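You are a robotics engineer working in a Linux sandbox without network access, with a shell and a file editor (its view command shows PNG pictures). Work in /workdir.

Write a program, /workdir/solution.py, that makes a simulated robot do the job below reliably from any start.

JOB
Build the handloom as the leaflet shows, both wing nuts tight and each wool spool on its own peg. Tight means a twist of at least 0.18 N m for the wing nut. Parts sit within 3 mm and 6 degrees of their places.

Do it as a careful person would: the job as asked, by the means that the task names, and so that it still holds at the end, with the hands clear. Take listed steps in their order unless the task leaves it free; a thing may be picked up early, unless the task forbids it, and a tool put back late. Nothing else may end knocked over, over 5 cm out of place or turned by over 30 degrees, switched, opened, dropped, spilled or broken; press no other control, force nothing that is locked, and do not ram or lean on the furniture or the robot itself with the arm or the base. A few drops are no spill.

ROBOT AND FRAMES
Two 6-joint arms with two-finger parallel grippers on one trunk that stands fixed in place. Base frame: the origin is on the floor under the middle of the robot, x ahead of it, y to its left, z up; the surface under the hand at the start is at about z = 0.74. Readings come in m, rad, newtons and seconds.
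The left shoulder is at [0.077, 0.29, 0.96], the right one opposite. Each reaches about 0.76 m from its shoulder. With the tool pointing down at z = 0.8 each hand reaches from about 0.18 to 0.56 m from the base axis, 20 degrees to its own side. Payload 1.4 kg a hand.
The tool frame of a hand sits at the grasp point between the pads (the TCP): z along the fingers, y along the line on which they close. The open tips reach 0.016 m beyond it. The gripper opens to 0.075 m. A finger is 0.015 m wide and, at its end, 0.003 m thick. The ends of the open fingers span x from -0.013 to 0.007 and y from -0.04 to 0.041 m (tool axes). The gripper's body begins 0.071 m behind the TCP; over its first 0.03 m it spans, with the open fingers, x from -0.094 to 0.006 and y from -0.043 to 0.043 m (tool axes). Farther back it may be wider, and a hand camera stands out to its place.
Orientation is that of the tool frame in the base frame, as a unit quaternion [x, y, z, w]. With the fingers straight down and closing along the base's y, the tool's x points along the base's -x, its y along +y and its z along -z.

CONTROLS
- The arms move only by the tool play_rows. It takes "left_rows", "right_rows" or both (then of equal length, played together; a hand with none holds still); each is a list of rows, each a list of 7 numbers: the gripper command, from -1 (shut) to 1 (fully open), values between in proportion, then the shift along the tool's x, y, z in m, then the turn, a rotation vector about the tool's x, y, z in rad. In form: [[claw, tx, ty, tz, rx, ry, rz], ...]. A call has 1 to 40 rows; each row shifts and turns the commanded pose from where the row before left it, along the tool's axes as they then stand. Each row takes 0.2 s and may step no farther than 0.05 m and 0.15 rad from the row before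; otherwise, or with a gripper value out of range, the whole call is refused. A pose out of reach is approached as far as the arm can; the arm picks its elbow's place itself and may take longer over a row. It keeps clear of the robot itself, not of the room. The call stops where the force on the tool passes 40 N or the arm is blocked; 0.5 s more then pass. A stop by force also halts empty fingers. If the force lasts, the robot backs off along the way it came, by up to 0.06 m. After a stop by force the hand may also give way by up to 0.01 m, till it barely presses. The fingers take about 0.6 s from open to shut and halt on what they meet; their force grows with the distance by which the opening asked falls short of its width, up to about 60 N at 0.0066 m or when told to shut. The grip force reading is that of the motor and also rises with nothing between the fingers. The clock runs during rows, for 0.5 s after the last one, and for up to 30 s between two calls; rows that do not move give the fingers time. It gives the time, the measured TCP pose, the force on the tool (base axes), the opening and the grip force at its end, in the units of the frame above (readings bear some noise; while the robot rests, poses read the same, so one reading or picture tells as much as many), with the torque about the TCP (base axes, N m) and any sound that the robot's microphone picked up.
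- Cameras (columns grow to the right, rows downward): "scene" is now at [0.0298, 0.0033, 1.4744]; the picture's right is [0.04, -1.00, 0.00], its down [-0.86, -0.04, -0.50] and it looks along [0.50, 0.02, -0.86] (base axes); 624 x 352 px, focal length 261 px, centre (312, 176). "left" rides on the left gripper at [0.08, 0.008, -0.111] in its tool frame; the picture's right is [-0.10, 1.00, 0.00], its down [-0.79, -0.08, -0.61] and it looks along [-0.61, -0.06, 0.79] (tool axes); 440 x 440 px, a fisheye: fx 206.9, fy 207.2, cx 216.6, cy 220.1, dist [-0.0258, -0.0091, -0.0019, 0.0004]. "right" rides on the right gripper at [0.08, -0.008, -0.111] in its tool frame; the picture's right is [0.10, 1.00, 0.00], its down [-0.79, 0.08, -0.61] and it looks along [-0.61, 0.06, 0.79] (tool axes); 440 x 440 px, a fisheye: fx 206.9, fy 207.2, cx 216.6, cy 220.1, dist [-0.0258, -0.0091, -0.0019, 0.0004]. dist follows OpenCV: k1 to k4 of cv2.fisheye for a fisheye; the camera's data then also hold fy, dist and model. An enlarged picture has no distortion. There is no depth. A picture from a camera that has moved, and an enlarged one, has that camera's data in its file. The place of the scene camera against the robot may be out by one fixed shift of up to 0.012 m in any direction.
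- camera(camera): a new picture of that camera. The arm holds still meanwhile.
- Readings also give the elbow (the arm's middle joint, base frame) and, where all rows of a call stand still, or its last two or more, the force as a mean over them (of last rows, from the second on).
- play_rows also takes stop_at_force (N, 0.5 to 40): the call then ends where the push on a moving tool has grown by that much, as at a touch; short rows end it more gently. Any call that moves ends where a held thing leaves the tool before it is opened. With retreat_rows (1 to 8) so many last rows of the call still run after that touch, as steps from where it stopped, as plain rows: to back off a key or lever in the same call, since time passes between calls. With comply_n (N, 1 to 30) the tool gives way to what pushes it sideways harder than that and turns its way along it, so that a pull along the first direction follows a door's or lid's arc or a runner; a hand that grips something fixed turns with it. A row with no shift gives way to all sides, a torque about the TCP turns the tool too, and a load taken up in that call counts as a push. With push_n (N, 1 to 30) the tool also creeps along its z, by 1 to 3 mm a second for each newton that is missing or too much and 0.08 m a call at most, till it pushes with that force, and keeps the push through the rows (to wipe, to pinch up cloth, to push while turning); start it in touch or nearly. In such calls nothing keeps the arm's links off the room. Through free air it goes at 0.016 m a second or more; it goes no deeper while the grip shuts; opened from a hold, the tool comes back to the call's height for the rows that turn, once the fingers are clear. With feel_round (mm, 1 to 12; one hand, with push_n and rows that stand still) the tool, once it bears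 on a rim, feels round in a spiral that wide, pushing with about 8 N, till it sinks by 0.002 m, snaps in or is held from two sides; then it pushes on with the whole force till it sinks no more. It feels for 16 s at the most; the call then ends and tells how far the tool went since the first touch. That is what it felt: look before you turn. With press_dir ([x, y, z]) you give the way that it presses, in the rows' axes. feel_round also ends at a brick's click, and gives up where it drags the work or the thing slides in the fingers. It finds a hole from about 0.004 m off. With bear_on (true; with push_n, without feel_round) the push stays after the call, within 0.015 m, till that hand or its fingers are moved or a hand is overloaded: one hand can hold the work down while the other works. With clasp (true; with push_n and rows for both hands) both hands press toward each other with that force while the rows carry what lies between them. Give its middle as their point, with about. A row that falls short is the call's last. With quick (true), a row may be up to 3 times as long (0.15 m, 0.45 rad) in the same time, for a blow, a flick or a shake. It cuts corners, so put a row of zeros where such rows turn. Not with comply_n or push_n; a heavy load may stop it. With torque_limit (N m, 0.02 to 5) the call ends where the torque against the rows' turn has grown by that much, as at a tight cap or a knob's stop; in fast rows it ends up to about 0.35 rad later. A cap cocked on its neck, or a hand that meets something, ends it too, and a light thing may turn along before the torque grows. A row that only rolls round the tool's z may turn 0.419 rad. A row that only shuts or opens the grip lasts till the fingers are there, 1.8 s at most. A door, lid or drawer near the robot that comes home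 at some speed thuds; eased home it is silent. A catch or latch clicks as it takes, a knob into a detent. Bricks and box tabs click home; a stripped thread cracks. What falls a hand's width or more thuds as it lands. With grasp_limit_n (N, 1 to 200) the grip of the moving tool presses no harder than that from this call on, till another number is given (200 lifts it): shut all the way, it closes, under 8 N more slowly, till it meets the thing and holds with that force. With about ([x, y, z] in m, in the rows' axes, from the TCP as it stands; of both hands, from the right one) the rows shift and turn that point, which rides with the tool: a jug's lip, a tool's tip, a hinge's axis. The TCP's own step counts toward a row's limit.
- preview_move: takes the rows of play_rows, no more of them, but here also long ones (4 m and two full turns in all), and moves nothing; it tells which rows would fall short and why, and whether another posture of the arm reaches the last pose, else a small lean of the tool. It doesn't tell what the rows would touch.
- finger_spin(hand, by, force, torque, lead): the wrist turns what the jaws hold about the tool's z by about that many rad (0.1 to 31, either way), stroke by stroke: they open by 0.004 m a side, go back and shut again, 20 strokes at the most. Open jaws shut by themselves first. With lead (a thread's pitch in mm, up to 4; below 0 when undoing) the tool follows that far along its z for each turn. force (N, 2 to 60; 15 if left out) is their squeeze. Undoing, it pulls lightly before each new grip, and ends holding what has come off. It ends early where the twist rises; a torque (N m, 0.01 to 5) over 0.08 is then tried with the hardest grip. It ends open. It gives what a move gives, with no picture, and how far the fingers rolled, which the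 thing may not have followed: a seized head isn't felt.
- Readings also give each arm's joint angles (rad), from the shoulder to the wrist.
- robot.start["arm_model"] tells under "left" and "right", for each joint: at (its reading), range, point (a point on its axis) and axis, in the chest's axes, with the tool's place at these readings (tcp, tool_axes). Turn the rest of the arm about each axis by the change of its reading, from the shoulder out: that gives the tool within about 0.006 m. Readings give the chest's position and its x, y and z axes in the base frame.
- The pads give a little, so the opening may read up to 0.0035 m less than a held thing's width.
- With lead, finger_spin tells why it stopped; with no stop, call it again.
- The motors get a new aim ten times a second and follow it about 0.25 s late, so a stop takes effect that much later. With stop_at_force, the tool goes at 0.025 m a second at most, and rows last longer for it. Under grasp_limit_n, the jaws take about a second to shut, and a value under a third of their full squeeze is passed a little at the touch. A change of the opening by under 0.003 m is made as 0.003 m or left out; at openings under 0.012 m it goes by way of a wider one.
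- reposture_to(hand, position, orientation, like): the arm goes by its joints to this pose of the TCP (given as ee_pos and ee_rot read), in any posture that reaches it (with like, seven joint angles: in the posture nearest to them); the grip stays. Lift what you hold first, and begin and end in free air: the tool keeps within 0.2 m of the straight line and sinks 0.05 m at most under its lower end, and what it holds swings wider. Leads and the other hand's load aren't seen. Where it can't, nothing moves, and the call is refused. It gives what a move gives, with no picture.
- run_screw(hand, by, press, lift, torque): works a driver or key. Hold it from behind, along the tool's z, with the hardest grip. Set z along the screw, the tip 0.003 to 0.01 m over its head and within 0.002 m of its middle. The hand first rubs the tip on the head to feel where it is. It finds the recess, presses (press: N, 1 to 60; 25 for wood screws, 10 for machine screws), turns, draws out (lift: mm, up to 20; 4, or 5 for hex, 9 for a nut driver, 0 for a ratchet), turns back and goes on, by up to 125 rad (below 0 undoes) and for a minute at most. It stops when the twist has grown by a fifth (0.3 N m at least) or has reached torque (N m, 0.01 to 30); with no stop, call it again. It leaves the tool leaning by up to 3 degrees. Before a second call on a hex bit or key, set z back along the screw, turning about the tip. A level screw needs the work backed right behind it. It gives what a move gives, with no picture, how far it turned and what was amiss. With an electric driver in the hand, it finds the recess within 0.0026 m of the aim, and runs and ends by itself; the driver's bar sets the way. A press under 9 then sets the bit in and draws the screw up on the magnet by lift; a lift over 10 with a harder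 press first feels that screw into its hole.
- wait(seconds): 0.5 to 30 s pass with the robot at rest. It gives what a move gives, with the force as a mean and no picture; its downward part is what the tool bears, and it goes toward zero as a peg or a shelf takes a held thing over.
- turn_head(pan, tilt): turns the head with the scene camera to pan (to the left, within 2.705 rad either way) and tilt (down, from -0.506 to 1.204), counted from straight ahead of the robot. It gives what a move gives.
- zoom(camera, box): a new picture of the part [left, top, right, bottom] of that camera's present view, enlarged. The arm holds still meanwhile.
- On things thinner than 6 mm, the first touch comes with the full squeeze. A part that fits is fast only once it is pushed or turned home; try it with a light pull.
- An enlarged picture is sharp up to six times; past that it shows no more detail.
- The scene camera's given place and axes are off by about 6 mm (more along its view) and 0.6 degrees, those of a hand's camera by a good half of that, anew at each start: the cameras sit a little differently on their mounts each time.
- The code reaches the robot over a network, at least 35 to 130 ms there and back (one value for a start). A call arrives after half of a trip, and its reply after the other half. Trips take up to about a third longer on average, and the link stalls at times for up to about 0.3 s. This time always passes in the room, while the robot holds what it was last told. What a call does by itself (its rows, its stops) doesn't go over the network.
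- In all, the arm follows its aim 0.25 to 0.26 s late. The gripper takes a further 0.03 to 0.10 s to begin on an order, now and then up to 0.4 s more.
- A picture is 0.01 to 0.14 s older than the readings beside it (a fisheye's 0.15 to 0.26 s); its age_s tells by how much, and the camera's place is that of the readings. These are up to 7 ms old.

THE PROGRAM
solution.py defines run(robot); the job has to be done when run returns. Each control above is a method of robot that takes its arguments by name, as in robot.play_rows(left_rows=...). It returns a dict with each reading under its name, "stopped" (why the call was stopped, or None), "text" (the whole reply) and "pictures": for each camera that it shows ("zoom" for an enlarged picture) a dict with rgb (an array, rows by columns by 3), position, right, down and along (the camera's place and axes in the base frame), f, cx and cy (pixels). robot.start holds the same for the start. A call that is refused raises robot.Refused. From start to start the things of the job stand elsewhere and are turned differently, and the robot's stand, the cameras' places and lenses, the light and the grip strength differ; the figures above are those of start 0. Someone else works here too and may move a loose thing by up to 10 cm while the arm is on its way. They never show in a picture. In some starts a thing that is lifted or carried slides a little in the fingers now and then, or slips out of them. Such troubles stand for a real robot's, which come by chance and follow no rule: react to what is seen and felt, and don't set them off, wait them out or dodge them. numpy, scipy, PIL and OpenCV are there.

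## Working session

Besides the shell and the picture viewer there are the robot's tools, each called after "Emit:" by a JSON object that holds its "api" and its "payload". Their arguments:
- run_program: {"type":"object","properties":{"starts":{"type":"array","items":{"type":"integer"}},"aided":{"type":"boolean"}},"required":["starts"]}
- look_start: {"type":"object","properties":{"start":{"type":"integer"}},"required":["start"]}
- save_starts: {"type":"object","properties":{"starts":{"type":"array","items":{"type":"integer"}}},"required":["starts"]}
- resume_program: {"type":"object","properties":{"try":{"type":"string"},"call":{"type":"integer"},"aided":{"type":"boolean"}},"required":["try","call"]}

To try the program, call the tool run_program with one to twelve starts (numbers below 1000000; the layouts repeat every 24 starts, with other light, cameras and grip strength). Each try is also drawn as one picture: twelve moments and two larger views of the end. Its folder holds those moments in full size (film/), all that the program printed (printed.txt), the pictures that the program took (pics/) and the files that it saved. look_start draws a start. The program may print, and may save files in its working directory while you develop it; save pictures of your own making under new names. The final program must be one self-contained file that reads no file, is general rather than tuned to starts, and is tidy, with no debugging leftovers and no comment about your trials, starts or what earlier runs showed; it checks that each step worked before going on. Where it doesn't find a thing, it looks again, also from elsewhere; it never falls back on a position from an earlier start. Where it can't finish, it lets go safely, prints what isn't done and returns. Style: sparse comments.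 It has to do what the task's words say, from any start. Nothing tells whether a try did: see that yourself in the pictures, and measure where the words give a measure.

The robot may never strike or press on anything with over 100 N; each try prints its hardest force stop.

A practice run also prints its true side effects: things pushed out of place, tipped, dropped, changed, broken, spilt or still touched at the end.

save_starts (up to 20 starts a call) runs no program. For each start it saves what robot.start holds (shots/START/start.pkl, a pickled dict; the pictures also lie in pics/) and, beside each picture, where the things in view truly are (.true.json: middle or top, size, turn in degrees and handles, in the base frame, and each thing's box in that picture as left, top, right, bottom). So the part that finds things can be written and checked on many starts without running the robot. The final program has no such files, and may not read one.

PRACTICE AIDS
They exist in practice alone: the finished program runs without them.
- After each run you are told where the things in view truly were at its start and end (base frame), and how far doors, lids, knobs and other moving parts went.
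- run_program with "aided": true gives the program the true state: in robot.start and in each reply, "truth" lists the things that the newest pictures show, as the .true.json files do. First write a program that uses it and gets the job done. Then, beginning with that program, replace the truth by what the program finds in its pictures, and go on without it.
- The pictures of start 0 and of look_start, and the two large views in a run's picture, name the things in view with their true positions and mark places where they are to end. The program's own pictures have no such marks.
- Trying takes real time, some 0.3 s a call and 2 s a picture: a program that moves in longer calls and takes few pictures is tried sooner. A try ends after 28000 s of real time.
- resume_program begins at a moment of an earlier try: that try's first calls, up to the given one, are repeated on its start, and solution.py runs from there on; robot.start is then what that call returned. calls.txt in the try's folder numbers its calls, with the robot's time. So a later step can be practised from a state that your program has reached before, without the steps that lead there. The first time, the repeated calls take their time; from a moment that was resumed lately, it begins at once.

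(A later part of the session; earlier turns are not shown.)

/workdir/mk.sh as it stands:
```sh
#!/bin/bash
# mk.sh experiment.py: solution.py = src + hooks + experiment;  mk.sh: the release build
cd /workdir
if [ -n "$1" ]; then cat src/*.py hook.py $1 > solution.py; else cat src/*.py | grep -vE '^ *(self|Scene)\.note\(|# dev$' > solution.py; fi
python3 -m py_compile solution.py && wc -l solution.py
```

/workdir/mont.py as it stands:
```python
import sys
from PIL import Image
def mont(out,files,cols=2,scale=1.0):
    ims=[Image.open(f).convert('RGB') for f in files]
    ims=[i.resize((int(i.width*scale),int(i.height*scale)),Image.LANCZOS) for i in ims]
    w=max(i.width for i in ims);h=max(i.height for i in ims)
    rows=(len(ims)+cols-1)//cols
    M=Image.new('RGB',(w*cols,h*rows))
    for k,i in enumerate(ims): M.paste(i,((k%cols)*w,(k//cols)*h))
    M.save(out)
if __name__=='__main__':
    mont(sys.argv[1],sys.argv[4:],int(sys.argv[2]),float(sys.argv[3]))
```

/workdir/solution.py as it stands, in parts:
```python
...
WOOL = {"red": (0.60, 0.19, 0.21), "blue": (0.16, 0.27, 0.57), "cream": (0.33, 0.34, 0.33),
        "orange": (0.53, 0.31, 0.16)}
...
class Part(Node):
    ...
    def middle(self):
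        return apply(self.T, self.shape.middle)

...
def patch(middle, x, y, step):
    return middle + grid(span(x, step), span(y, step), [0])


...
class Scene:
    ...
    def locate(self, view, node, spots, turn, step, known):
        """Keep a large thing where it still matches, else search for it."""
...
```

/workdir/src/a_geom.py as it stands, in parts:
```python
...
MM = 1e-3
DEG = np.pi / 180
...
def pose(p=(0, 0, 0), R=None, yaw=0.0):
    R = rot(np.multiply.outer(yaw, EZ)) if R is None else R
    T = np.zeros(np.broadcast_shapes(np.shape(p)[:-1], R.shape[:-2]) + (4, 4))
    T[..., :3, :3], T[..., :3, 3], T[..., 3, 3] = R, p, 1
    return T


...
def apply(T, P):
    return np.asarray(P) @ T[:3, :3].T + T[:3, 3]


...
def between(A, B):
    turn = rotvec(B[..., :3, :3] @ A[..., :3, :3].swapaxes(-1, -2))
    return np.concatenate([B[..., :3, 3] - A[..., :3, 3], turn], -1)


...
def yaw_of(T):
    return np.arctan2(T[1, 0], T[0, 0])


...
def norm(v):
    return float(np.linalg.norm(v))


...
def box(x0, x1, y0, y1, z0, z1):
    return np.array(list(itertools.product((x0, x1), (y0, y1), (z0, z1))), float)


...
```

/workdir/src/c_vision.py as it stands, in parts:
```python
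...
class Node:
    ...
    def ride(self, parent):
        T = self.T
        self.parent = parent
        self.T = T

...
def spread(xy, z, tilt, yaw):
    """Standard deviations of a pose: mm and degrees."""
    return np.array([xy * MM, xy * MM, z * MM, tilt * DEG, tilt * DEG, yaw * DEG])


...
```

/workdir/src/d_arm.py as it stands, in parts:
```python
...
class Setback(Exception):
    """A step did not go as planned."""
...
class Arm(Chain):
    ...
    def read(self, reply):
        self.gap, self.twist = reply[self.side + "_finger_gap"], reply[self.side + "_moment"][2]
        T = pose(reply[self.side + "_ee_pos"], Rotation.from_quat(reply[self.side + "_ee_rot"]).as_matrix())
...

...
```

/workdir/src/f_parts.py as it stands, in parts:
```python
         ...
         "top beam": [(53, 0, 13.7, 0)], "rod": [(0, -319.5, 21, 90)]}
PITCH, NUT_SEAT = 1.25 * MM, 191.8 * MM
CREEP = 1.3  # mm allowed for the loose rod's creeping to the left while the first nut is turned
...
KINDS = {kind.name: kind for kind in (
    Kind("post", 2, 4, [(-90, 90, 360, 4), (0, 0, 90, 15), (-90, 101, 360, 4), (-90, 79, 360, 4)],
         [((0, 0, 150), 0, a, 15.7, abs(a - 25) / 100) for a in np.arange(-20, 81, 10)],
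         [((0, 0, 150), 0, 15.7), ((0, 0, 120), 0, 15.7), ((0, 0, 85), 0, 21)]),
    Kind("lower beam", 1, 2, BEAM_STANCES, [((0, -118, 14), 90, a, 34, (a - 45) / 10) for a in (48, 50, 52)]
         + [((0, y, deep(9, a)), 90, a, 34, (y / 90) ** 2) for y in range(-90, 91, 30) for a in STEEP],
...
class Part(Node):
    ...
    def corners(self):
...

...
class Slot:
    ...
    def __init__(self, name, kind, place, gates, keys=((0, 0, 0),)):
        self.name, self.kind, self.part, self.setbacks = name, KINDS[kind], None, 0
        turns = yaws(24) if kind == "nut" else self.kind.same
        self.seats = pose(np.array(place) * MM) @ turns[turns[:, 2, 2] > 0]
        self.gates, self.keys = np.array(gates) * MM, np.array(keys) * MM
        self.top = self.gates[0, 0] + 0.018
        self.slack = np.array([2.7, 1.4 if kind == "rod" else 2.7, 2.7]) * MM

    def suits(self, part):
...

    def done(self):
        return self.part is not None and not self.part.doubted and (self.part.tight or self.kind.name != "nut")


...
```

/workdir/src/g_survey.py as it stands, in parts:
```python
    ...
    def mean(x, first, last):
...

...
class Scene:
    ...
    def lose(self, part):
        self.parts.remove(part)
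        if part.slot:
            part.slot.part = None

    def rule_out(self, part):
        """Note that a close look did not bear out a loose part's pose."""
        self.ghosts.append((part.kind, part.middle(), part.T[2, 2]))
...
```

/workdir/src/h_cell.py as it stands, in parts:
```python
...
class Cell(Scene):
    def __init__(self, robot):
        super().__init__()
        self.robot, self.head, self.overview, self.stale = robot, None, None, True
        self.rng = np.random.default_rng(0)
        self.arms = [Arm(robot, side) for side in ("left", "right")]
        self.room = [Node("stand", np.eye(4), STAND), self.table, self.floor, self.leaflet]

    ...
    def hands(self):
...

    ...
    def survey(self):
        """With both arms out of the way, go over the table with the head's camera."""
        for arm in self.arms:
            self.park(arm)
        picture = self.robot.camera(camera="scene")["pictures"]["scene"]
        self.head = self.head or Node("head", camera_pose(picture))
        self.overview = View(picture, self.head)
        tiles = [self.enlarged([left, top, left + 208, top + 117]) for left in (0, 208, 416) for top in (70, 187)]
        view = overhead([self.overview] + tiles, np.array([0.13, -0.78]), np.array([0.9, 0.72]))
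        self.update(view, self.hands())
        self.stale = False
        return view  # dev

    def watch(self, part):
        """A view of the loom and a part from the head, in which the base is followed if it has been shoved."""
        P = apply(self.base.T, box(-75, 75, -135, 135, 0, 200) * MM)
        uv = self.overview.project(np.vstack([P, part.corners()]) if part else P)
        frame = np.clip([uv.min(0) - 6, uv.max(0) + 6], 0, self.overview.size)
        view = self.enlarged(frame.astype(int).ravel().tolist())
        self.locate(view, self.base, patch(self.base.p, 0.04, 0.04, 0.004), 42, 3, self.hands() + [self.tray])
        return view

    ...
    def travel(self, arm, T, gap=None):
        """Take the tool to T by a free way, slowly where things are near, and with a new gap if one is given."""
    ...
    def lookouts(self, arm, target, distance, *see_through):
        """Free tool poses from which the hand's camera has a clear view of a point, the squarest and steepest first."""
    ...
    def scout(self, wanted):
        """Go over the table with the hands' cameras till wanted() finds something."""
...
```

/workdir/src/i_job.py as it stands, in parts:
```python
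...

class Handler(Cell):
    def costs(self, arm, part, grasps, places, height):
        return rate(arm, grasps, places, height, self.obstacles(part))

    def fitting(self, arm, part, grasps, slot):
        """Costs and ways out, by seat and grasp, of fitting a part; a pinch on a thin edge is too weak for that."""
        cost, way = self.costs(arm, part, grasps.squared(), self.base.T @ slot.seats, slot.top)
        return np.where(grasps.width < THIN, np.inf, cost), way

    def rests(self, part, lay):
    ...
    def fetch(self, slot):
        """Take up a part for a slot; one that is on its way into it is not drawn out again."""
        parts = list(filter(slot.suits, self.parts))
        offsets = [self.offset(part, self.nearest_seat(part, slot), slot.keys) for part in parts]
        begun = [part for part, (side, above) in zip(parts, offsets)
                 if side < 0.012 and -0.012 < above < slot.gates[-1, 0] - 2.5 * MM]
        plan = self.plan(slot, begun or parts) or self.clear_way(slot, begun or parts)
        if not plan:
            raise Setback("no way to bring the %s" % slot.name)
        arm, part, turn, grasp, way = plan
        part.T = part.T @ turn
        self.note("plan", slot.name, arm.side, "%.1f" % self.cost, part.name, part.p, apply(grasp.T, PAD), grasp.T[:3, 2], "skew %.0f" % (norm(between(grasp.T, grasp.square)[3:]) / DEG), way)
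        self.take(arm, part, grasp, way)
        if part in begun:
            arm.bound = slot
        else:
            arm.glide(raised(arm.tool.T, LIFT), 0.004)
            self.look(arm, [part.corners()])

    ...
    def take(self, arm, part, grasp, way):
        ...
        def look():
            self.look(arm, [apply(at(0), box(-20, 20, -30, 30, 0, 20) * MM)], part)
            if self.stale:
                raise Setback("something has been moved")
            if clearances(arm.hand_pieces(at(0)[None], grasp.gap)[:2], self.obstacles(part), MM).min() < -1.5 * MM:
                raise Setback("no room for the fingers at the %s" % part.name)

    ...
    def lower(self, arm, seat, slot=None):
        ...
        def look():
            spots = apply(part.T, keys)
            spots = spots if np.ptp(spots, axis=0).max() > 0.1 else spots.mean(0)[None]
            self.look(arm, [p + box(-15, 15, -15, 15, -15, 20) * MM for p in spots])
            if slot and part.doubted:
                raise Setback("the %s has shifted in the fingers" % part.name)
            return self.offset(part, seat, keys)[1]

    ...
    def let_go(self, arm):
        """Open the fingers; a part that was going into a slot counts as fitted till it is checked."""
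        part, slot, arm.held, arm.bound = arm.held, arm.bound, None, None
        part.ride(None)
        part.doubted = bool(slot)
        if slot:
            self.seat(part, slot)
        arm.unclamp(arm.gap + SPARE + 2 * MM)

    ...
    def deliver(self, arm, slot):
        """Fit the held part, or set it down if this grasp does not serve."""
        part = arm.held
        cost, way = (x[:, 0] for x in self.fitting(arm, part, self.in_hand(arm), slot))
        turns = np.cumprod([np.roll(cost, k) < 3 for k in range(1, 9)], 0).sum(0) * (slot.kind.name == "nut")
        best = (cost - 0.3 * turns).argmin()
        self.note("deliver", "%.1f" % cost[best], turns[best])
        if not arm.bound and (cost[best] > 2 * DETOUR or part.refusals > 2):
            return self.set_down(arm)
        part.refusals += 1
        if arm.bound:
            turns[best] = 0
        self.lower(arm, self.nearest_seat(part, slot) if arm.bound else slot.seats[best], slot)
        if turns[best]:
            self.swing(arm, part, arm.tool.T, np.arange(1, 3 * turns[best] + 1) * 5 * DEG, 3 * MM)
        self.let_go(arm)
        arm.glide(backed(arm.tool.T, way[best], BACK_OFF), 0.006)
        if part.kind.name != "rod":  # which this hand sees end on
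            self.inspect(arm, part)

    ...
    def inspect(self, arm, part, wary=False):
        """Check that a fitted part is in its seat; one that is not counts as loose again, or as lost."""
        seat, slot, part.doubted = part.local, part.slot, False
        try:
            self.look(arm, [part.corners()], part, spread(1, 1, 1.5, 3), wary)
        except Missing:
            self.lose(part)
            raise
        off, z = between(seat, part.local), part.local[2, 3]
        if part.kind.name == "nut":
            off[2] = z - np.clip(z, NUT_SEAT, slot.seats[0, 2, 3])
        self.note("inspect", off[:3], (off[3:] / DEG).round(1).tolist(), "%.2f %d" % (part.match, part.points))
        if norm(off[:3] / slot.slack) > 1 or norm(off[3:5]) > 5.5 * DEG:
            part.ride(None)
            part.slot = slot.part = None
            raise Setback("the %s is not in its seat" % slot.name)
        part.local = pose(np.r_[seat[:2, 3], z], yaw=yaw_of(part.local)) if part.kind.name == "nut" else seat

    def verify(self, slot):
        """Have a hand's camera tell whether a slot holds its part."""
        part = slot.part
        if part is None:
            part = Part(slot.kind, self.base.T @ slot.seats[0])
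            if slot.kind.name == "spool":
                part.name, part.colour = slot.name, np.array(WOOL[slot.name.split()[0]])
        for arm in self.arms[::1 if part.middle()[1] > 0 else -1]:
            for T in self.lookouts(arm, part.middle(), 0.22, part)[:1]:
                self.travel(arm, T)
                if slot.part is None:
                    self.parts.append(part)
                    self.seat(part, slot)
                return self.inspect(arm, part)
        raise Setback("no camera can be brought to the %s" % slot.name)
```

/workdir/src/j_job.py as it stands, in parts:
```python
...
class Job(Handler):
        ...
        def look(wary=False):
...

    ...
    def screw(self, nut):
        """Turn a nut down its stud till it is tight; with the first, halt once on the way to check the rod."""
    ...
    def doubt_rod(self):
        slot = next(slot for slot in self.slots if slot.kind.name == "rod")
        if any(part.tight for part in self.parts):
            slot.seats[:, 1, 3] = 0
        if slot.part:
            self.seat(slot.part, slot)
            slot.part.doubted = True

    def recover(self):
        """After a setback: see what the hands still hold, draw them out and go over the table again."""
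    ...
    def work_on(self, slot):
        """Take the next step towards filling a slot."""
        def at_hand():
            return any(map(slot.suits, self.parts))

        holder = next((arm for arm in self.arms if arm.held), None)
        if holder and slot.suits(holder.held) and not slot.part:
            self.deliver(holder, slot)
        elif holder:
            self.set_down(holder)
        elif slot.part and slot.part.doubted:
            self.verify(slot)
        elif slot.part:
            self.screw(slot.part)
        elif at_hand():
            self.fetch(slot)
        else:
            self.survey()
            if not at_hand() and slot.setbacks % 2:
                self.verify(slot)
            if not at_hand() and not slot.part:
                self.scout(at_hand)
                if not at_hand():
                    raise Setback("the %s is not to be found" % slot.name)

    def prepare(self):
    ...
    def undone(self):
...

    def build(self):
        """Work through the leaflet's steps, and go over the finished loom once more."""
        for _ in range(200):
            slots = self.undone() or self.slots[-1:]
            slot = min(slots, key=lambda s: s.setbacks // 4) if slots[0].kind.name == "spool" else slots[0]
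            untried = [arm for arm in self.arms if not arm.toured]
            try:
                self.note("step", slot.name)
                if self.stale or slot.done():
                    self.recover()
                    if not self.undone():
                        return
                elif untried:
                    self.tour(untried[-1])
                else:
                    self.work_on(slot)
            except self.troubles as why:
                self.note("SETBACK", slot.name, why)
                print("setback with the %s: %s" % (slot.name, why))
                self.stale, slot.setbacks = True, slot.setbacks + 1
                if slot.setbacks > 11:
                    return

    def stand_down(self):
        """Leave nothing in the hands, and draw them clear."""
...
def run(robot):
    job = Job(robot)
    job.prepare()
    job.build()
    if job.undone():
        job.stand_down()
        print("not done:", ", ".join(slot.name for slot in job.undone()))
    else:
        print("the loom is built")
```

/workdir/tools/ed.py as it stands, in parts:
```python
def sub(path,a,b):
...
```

View /tmp/m.png

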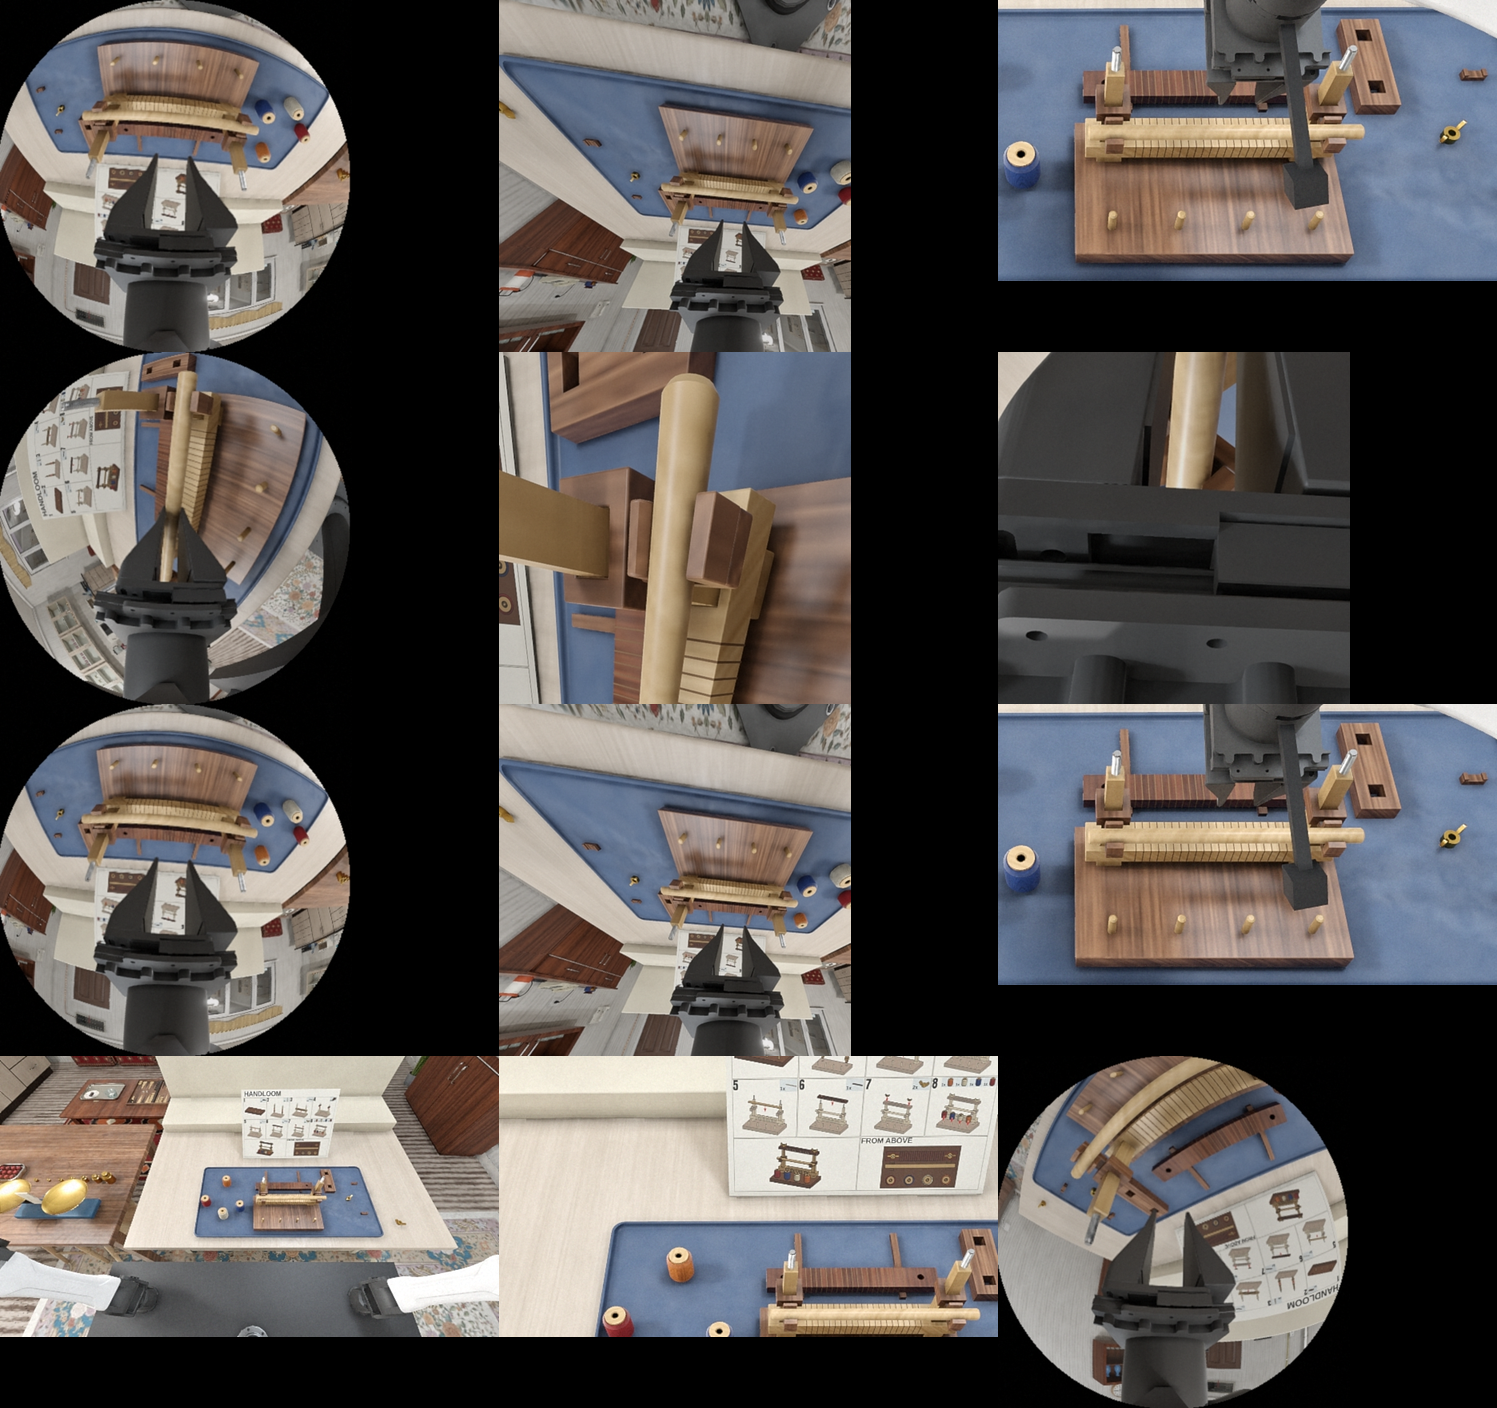

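```bash
cd /workdir; ls runs/042_start58/pics | grep png | grep -v zoom | tail -32 | tr '\n' ' '; cat /tmp/p5.py; cat /tmp/ed.py
```

```text
770_right.png 786_right.png 793_left.png 798_scene.png 808_right.png 812_right.png 816_right.png 820_right.png 824_right.png 829_right.png 834_right.png 839_right.png 851_left.png 856_left.png 859_left.png 862_left.png 865_left.png 881_left.png 897_left.png 912_left.png 927_left.png 943_left.png 958_left.png 961_left.png 970_left.png 974_left.png 982_right.png 985_right.png 988_right.png 992_right.png 996_right.png 999_right.png # long parts lying anywhere near, in any stance
exec(open('/tmp/p.py').read().split("def dry")[0])
rng=np.random.default_rng(int(sys.argv[1]))
for it in range(int(sys.argv[2])):
    s=int(rng.integers(24));name,st=eval(sys.argv[3])[it%len(eval(sys.argv[3]))]
    job=shot_job(s);notes=[];job.note=lambda *a:notes.append(a);mock(job)
    for slot in job.slots:
        ps=[p for p in job.parts if slot.suits(p)]
        if slot.name==name: break
        ps[0].T=job.base.T@slot.seats[0];job.seat(ps[0],slot)
    part=ps[0];others=[n for n in job.marks+job.parts if n is not part];p0=part.p.copy()
    for p in ps[1:]: p.name='x'
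    for k in range(2000):
        xy=p0[:2]+rng.normal(0,.07,2) if rng.random()<.5 else apply(job.tray.T,[rng.uniform(-.14,.14),rng.uniform(-.3,.3),0])[:2]
        rel=apply(inv(job.tray.T),np.r_[xy,0])
        if rel[0]<-.195: continue
        part.T=pose(np.r_[xy,FLOOR if abs(rel[0])<.17 and abs(rel[1])<.365 else TABLE],yaw=rng.uniform(0,6.3))@part.kind.stances[st].T
        if clearances([(part.shape,part.T[None],0)],others+[job.leaflet],0.02).min()>0.001: break
    else: continue
    t1=time.time();txt='%s %s/%d at %s: '%(s,slot.name,st,((part.middle())*1e3).round())
    try:
        for k in range(4):
            if slot.part: break
            job.work_on(slot);job.work_on(slot)
    except Setback as e: notes.append(('FAIL',str(e)))
    print(txt,' '.join((n[2][0]+n[3]+('('+n[4]+')' if n[4] not in slot.name else '')) if n[0]=='plan' else 'down:'+n[2].replace('cost ','') if n[0]=='set down' else str(n) if n[0]=='FAIL' else '' for n in notes).replace('  ',' '),'ok' if slot.part else 'NOT','%.0fs'%(time.time()-t1),flush=True)
def sub(path,a,b):
    path='/workdir/src/'+path if '/' not in path else path
    s=open(path).read(); assert s.count(a)==1,(path,s.count(a),a); open(path,'w').write(s.replace(a,b))
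```

```bash
cd /workdir; ls runs/042_start58/pics | grep png | sort -n | grep -v zoom | tail -30 | tr '\n' ' '
```

```text
1770_left.png 1773_left.png 1776_left.png 1780_left.png 1785_left.png 1788_left.png 1791_left.png 1794_left.png 1797_left.png 1800_left.png 1805_left.png 1810_left.png 1813_left.png 1816_left.png 1819_left.png 1822_left.png 1826_left.png 1830_left.png 1833_left.png 1836_left.png 1839_left.png 1842_left.png 1848_left.png 1854_scene.png 1861_scene.png 1868_scene.png 1875_scene.png 1882_scene.png 1889_scene.png 1896_scene.png 
```

```bash
cd /workdir; P=runs/042_start58/pics; ls $P | grep png | sort -n | tail -260 | grep -v zoom | head -40 | tr '\n' ' '; python3 mont.py /tmp/m.png 3 0.9 $P/1854_scene.png $P/1856_zoom.png $P/1826_left.png $P/1842_left.png $P/1843_zoom.png $P/1848_left.png
```

```text
1427_left.png 1432_scene.png 1442_left.png 1446_left.png 1450_left.png 1454_left.png 1458_left.png 1463_left.png 1471_left.png 1478_right.png 1481_right.png 1484_right.png 1500_right.png 1503_right.png 1519_right.png 1534_right.png 1549_right.png 1564_right.png 1583_right.png 1589_left.png 1595_left.png 1598_left.png 1601_left.png 1605_left.png 1609_left.png 1612_left.png 1615_left.png 1618_left.png 1621_left.png 1626_left.png 1636_right.png 1639_right.png 1641_right.png 1645_right.png 1649_right.png 1656_scene.png 1663_scene.png 1671_left.png 1675_scene.png 1682_scene.png 
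```

View /tmp/m.png

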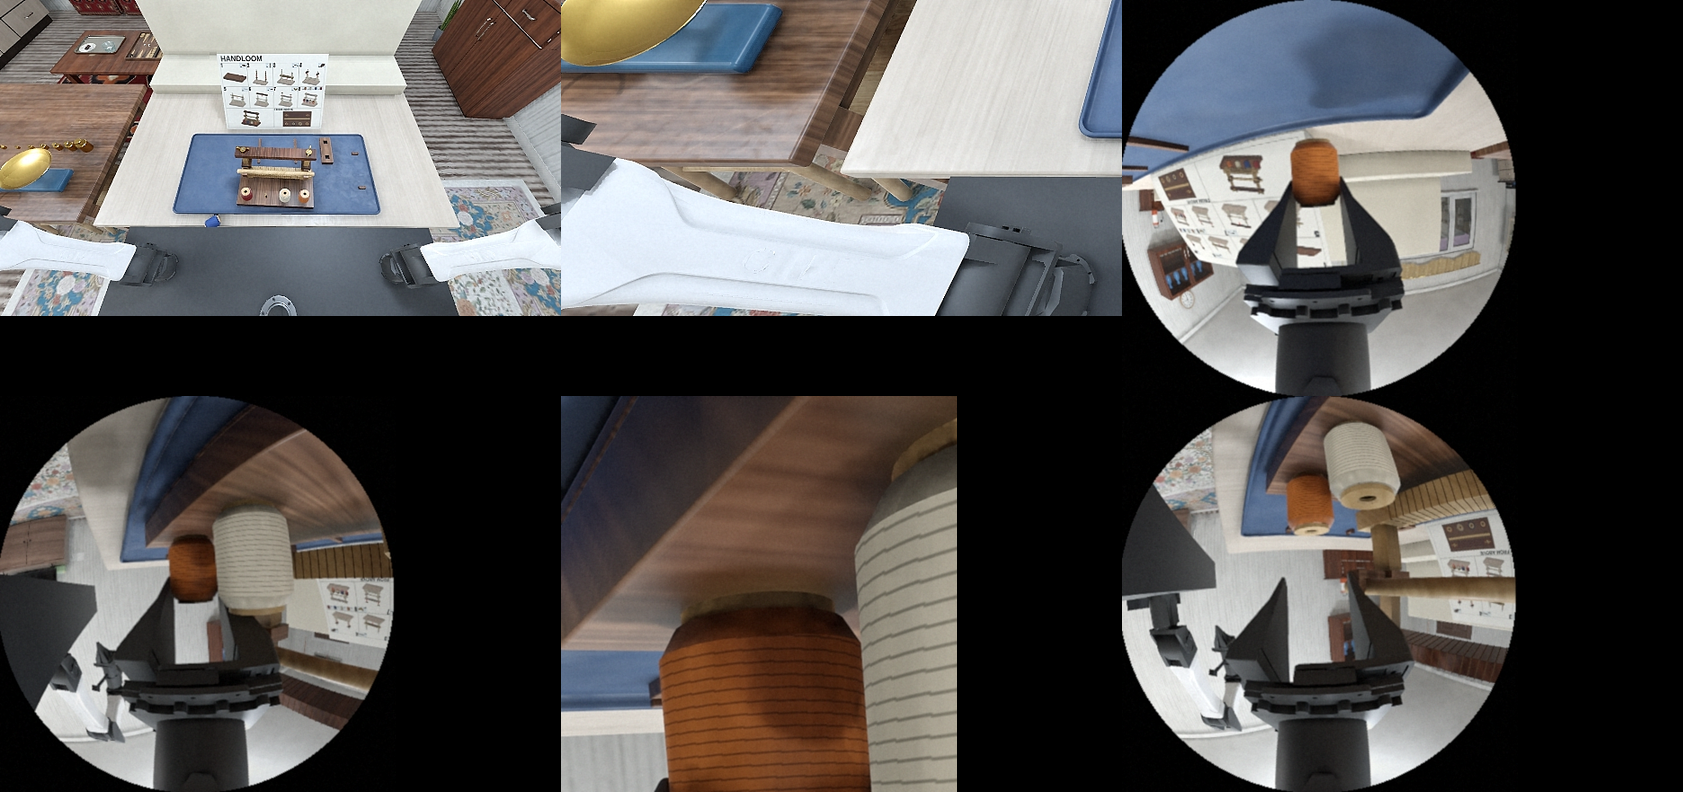

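```bash
cd /workdir; P=runs/042_start58/pics; ls $P | grep png | sort -n | tail -260 | grep -v zoom | sed -n 36,56p | tr '\n' ' '; python3 mont.py /tmp/m.png 3 0.9 $P/1649_right.png $P/1658_zoom.png $P/1660_zoom.png $P/1671_left.png $P/1672_zoom.png $P/1858_zoom.png
```

```text
1656_scene.png 1663_scene.png 1671_left.png 1675_scene.png 1682_scene.png 1690_right.png 1695_left.png 1700_right.png 1705_left.png 1710_right.png 1715_left.png 1720_right.png 1725_left.png 1731_right.png 1736_left.png 1740_left.png 1743_left.png 1746_left.png 1751_scene.png 1758_scene.png 1767_left.png 
```

View /tmp/m.png

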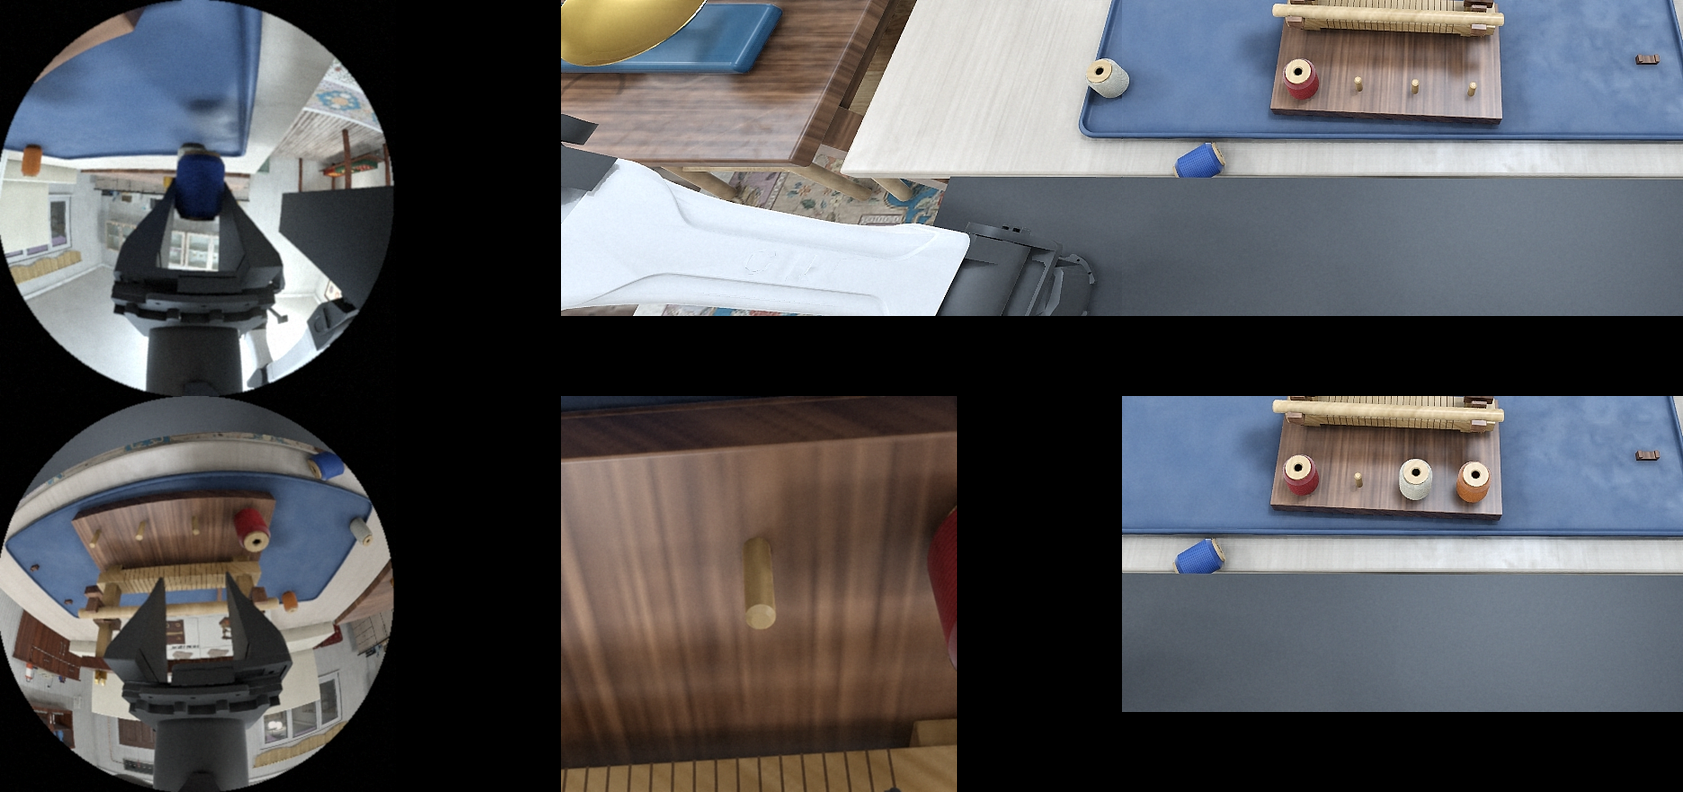

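```bash
cd /workdir; P=runs/042_start58/pics; python3 mont.py /tmp/m.png 4 0.8 $P/1736_left.png $P/1740_left.png $P/1743_left.png $P/1746_left.png $P/1737_zoom.png $P/1741_zoom.png $P/1744_zoom.png $P/1747_zoom.png; cat $P/1746_left.json
```

```text
{"position": [0.2068, 0.3451, 0.8516], "right": [0.7461, 0.3508, -0.5659], "down": [0.6657, -0.4104, 0.6232], "along": [-0.0136, -0.8418, -0.5397], "f": 206.9, "cx": 216.6, "cy": 220.1, "fy": 207.2, "dist": [-0.0258, -0.0091, -0.0019, 0.0004], "model": "fisheye", "age_s": 0.198}
```

View /tmp/m.png

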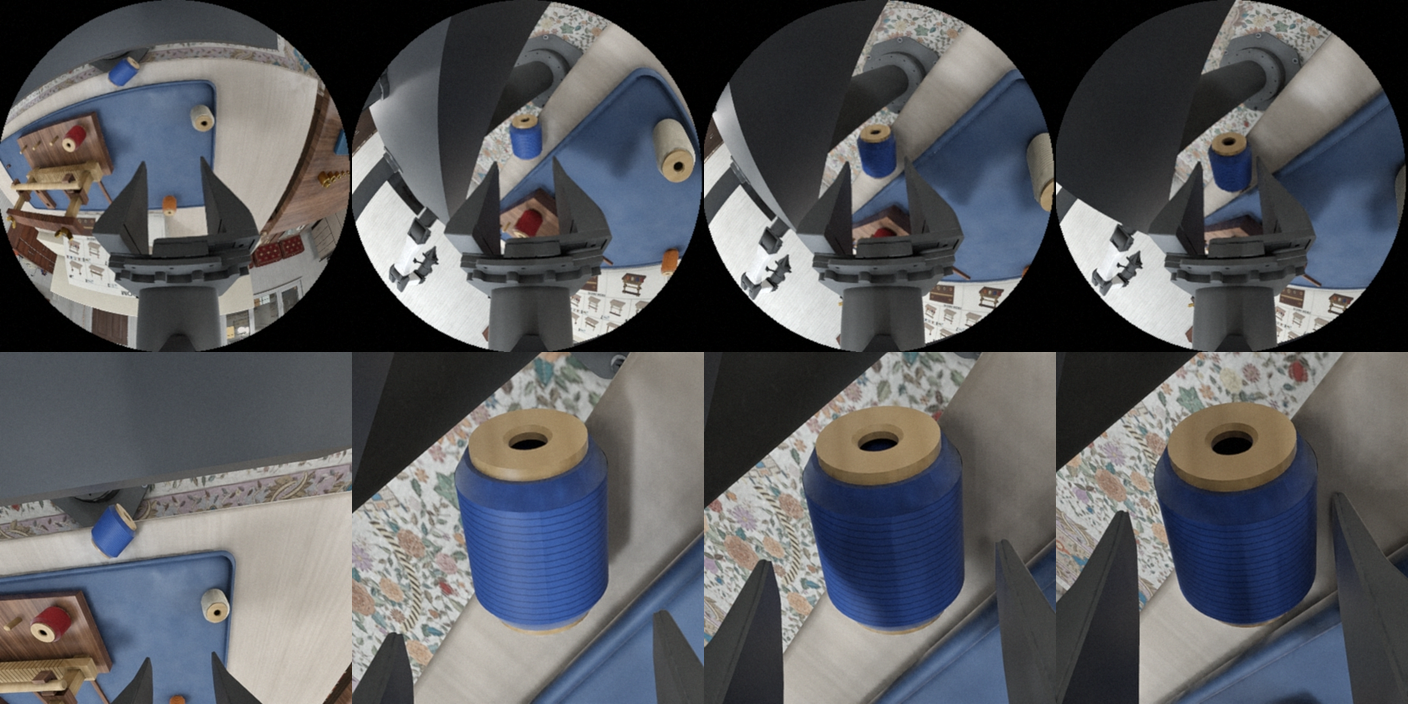

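```bash
cd /workdir; cat > /tmp/e1.py <<'EOF'
exec(open('/tmp/ed.py').read())
sub('f_parts.py','''        self.name, self.kind, self.part, self.setbacks = name, KINDS[kind], None, 0
''','''        self.name, self.kind, self.part = name, KINDS[kind], None
        self.begun, self.setbacks, self.shifts = False, 0, 0
''')
sub('f_parts.py','''        self.slack = np.array([2.7, 1.4 if kind == "rod" else 2.7, 2.7]) * MM
''','')
sub('f_parts.py','''        return self.part is not None and not self.part.doubted and (self.part.tight or self.kind.name != "nut")
''','''        if self.part is None or self.part.doubted:
            return False
        if self.kind.name == "rod":
            return abs(self.part.local - self.seats[0])[1, 3] < min((1.4 + 0.4 * self.shifts) * MM, SLACK)
        return self.part.tight or self.kind.name != "nut"
''')
sub('f_parts.py','''PITCH, NUT_SEAT = 1.25 * MM, 191.8 * MM''','''PITCH, NUT_SEAT, SLACK = 1.25 * MM, 191.8 * MM, 2.7 * MM''')
sub('i_job.py','''        parts = list(filter(slot.suits, self.parts))
        offsets''','''        parts = [slot.part] if slot.part else list(filter(slot.suits, self.parts))
        offsets''')
sub('i_job.py','''        self.take(arm, part, grasp, way)
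        if part in begun:''','''        self.take(arm, part, grasp, way)
        part.slot = slot.part = None
        if part in begun:''')
sub('i_job.py','''box(-20, 20, -30, 30, 0, 20) * MM)], part)''','''box(-20, 20, -30, 30, 0, 20) * MM)], None if part.slot else part)''')
sub('i_job.py','''        part.refusals += 1
        if arm.bound:''','''        part.refusals, slot.begun = part.refusals + 1, True
        if arm.bound:''')
sub('i_job.py','''        seat, slot, part.doubted = part.local, part.slot, False
        try:
            self.look(arm, [part.corners()], part, spread(1, 1, 1.5, 3), wary)
        except Missing:
            self.lose(part)
            raise
        off, z = between(seat, part.local), part.local[2, 3]
        if part.kind.name == "nut":
            off[2] = z - np.clip(z, NUT_SEAT, slot.seats[0, 2, 3])
        self.note("inspect", off[:3], (off[3:] / DEG).round(1).tolist(), "%.2f %d" % (part.match, part.points))
        if norm(off[:3] / slot.slack) > 1 or norm(off[3:5]) > 5.5 * DEG:
            part.ride(None)
            part.slot = slot.part = None
            raise Setback("the %s is not in its seat" % slot.name)
        part.local = pose(np.r_[seat[:2, 3], z], yaw=yaw_of(part.local)) if part.kind.name == "nut" else seat
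''','''        seat, slot, part.doubted = part.local.copy(), part.slot, False
        foci = surrounds(apply(part.T, slot.keys)) if part.kind.name == "rod" else [part.corners()]
        try:
            self.look(arm, foci, part, spread(1, 1, 1.5, 3), wary)
        except Missing:
            self.lose(part)
            raise
        if part.kind.name == "rod":
            seat[1, 3] = part.local[1, 3]
        if part.kind.name == "nut":
            seat = pose(np.r_[seat[:2, 3], part.local[2, 3]], yaw=yaw_of(part.local))
        off = between(seat, part.local)
        if part.kind.name == "nut":
            off[2] = seat[2, 3] - np.clip(seat[2, 3], NUT_SEAT, slot.seats[0, 2, 3])
        self.note("inspect", off[:3], (off[3:] / DEG).round(1).tolist(), "%.2f %d" % (part.match, part.points), part.local[1, 3])
        if norm(off[:3]) > SLACK or norm(off[3:5]) > 5.5 * DEG:
            part.ride(None)
            part.slot = slot.part = None
            raise Setback("the %s is not in its seat" % slot.name)
        part.local = seat
''')
sub('i_job.py','''            spots = apply(part.T, keys)
            spots = spots if np.ptp(spots, axis=0).max() > 0.1 else spots.mean(0)[None]
            self.look(arm, [p + box(-15, 15, -15, 15, -15, 20) * MM for p in spots])
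''','''            self.look(arm, surrounds(apply(part.T, keys)))
''')
sub('i_job.py','''class Handler(Cell):
''','''def surrounds(spots):
    """The regions to enlarge round some spots: one for all, unless they lie far apart."""
    spots = spots if np.ptp(spots, axis=0).max() > 0.1 else spots.mean(0)[None]
    return [p + box(-15, 15, -15, 15, -15, 20) * MM for p in spots]


class Handler(Cell):
''')
sub('i_job.py','''                if slot.part is None:
                    self.parts.append(part)
                    self.seat(part, slot)
''','''                if slot.part is None:
                    self.parts = [other for other in self.parts if not slot.suits(other)] + [part]
                    self.seat(part, slot)
                    self.stale = True
''')
sub('i_job.py','''        part.doubted = bool(slot)
        if slot:''','''        part.doubted, self.handled = bool(slot), True
        if slot:''')
sub('h_cell.py','''        self.robot, self.head, self.overview, self.stale = robot, None, None, True
''','''        self.robot, self.head, self.overview = robot, None, None
        self.stale, self.handled = True, False
''')
sub('h_cell.py','''        self.stale = False
        return view  # dev''','''        self.stale = self.handled = False
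        return view  # dev''')
sub('j_job.py','''        elif slot.part and slot.part.doubted:
            self.verify(slot)
        elif slot.part:
            self.screw(slot.part)
        elif at_hand():
            self.fetch(slot)
        else:
            self.survey()
            if not at_hand() and slot.setbacks % 2:
                self.verify(slot)
            if not at_hand() and not slot.part:
                self.scout(at_hand)
                if not at_hand():
                    raise Setback("the %s is not to be found" % slot.name)
''','''        elif slot.part.doubted if slot.part else slot.begun and slot.setbacks % 3 == 2:
            self.verify(slot)
        elif slot.part and slot.kind.name == "nut":
            self.screw(slot.part)
        elif slot.part or at_hand():
            slot.shifts += bool(slot.part)
            self.fetch(slot)
        else:
            self.survey()
            if not at_hand():
                self.scout(at_hand)
            if not at_hand():
                raise Setback("the %s is not to be found" % slot.name)
''')
sub('j_job.py','''            slot.part.doubted = True
''','''            slot.part.doubted, slot.shifts = True, 0
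''')
sub('j_job.py','''                if self.stale or slot.done():
                    self.recover()
                    if not self.undone():
                        return
''','''                if self.stale or (slot.done() and self.handled):
                    self.recover()
                elif slot.done():
                    return
''')
sub('j_job.py','''                if slot.setbacks > 11:''','''                if slot.setbacks > 14:''')
sub('j_job.py','''    job.build()
    if job.undone():
        job.stand_down()
        print(''','''    job.build()
    job.stand_down()
    if job.undone():
        print(''')
sub('g_survey.py','''            if part.slot:
                part.doubted, part.T = part.doubted or amiss or norm(part.p - was[:3, 3]) > 6 * MM, was
            elif amiss:
                self.lose(part)
''','''            shift = norm(between(was, part.T) * [1, 1, 1, 0, 0, part.shape.radius * (not part.slot)])
            if part.slot or shift < 4 * MM:
                part.T = was
            if part.slot:
                part.doubted = part.doubted or amiss or shift > 6 * MM
            elif amiss:
                self.lose(part)
''')
EOF
python3 /tmp/e1.py && ./mk.sh && python3 tools/lint.py; grep -n "slack" src/*.py | grep -v c_vision; sed -n 1,75p src/a_geom.py
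```

```text
2116 solution.py
unused top ['run']
unused attrs set()
unused methods []
self attrs never set set()
calibrate unused {'self'}
steer unused {'self'}
in_hand unused {'self'}
swing unused {'self'}
src/g_survey.py:59:def search(view, node, stances, spots, cover, slack=2, wood=None):
src/g_survey.py:62:    rest.maps = {slack: view.edge_map(slack) * (1 - cv2.dilate(cover, np.ones((3, 3))))}
src/g_survey.py:69:            score = sweep(rest, [node], node, np.c_[steps, 0 * steps], slack=slack, most=110)
"""Builds the handloom.

The kit is known by its shapes. Fitting them to the cameras' pictures tells where the parts lie and where the hands
truly are. Each part is brought to its place in short moves with a look after each, and is checked once it is let go.
After any setback the table is surveyed afresh and the step is planned again.
"""
import contextlib
import copy
import itertools

import cv2
import numpy as np
from scipy.ndimage import gaussian_filter1d
from scipy.optimize import linear_sum_assignment
from scipy.sparse.csgraph import dijkstra
from scipy.spatial import ConvexHull
from scipy.spatial.transform import Rotation

MM = 1e-3
DEG = np.pi / 180
EX, EY, EZ = np.eye(3)


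# ---------------------------------------------------------------- poses

def skew(v):
    return np.cross(np.eye(3), np.asarray(v, float)[..., None, :])


def rot(v):
    a = np.linalg.norm(v, axis=-1)[..., None, None] + 1e-12
    K = skew(v) / a
    return np.eye(3) + np.sin(a) * K + (1 - np.cos(a)) * K @ K


def rotvec(R):
    return Rotation.from_matrix(R).as_rotvec()


def pose(p=(0, 0, 0), R=None, yaw=0.0):
    R = rot(np.multiply.outer(yaw, EZ)) if R is None else R
    T = np.zeros(np.broadcast_shapes(np.shape(p)[:-1], R.shape[:-2]) + (4, 4))
    T[..., :3, :3], T[..., :3, 3], T[..., 3, 3] = R, p, 1
    return T


def inv(T):
    R = T[..., :3, :3].swapaxes(-1, -2)
    return pose(-(R @ T[..., :3, 3:])[..., 0], R)


def apply(T, P):
    return np.asarray(P) @ T[:3, :3].T + T[:3, 3]


def moved(T, d):
    """T shifted by d[:3] and turned about its own origin by d[3:], in world axes."""
    return pose(T[..., :3, 3] + d[..., :3], rot(d[..., 3:]) @ T[..., :3, :3])


def between(A, B):
    turn = rotvec(B[..., :3, :3] @ A[..., :3, :3].swapaxes(-1, -2))
    return np.concatenate([B[..., :3, 3] - A[..., :3, 3], turn], -1)


def turned(axis, angle, about=(0, 0, 0)):
    R = rot(np.multiply.outer(angle, axis))
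    return pose(about - R @ about, R)


def yaws(n):
    return turned(EZ, np.arange(n) * 2 * np.pi / n)


def raised(T, dz):
```

```bash
cd /workdir; cat > /tmp/e2.py <<'EOF'
exec(open('/tmp/ed.py').read())
s=open('/workdir/src/i_job.py').read()
i=s.index('    def verify(self, slot):')
s=s[:i]+'''    def bring_camera(self, slot, part):
        """Take a hand's camera to a place, another after each setback, from which it sees a part; gives the arm."""
        for arm in self.arms[::1 if part.middle()[1] > 0 else -1]:
            places = self.lookouts(arm, part.middle(), 0.22, part)
            if len(places):
                self.travel(arm, places[slot.setbacks % len(places)])
                return arm
        raise Setback("no camera can be brought to the %s" % slot.name)

    def try_seat(self, slot):
        """See whether a part that cannot be found or fetched is in its slot after all."""
        part, known = Part(slot.kind, self.base.T @ slot.seats[0]), self.parts
        if slot.kind.name == "spool":
            part.name, part.colour = slot.name, np.array(WOOL[slot.name.split()[0]])
        arm = self.bring_camera(slot, part)
        self.parts = [other for other in known if not slot.suits(other)] + [part]
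        self.seat(part, slot)
        self.stale = part.doubted = True
        try:
            self.inspect(arm, part)
        except Missing:
            self.parts = known
            raise
'''
open('/workdir/src/i_job.py','w').write(s)
sub('i_job.py','''        seat, slot, part.doubted = part.local.copy(), part.slot, False
''','''        seat, slot = part.local.copy(), part.slot
''')
sub('i_job.py','''            self.lose(part)
            raise
        if part.kind.name == "rod":''','''            self.lose(part)
            raise
        part.doubted = False
        if part.kind.name == "rod":''')
sub('i_job.py','''        part.slot = slot.part = None
        if part in begun:''','''        if part.slot:
            part.slot = slot.part = None
        if part in begun:''')
sub('j_job.py','''        elif slot.part.doubted if slot.part else slot.begun and slot.setbacks % 3 == 2:
            self.verify(slot)
        elif slot.part and slot.kind.name == "nut":
            self.screw(slot.part)
        elif slot.part or at_hand():
            slot.shifts += bool(slot.part)
            self.fetch(slot)
''','''        elif slot.part and slot.part.doubted:
            self.inspect(self.bring_camera(slot, slot.part), slot.part)
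        elif slot.part and slot.kind.name == "nut":
            self.screw(slot.part)
        elif slot.part:
            slot.shifts += 1
            self.fetch(slot)
        elif slot.begun and slot.setbacks % 3 == 2:
            self.try_seat(slot)
        elif at_hand():
            self.fetch(slot)
''')
sub('h_cell.py','''        self.locate(view, self.base, patch(self.base.p, 0.04, 0.04, 0.004), 42, 3, self.hands() + [self.tray])
''','''        with contextlib.suppress(Setback):  # the arm may hide it
            self.locate(view, self.base, patch(self.base.p, 0.04, 0.04, 0.004), 42, 3, self.hands() + [self.tray])
''')
EOF
python3 /tmp/e2.py && ./mk.sh && python3 tools/lint.py; awk 'length>120' solution.py; grep -n "verify" -r src hook.py x/*.py /tmp/p.py /tmp/p5.py; grep -h "locate base" runs/03[78]_start*/log.txt | awk '{print $4,$5,$6,$7,$8,$9}' | sort -n | head -20
```

```text
2130 solution.py
unused top ['run']
unused attrs set()
unused methods []
self attrs never set set()
calibrate unused {'self'}
steer unused {'self'}
in_hand unused {'self'}
swing unused {'self'}
0.00 0.50 [375.14 53.53] -0.5 
0.00 0.58 [384.17 17.7 ] -0.1
0.00 0.58 [384.67 24.29] -0.0 
0.00 0.58 [450.3 -95.88] 0.5 
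0.00 0.62 [ 389.28 -146.33] 0.3
0.00 0.62 [335.05 18.79] 0.2 
0.00 0.64 [378.44 14.05] -0.0 
0.00 0.67 [390.57 -43.35] 0.5 
0.00 0.70 [426.98 -34.72] -0.4 
0.00 0.71 [381.51 62.62] -0.0 
0.00 0.71 [388.39 10.71] -0.4 
0.00 0.72 [383.28 -83.22] 0.1 
0.00 0.76 [447.82 41.64] -0.1 
0.00 0.77 [384.91 -41.91] 0.0 
0.00 0.78 [372.31 14.29] 0.1 
0.00 0.81 [383.63 -78.36] 1.1 
0.00 0.84 [ 380.34 -150.77] -0.3
0.00 0.86 [330.14 -38.24] -0.5 
0.00 0.89 [376.53 52.47] -0.2 
0.00 0.90 [ 439.94 -104.51] -0.2
```

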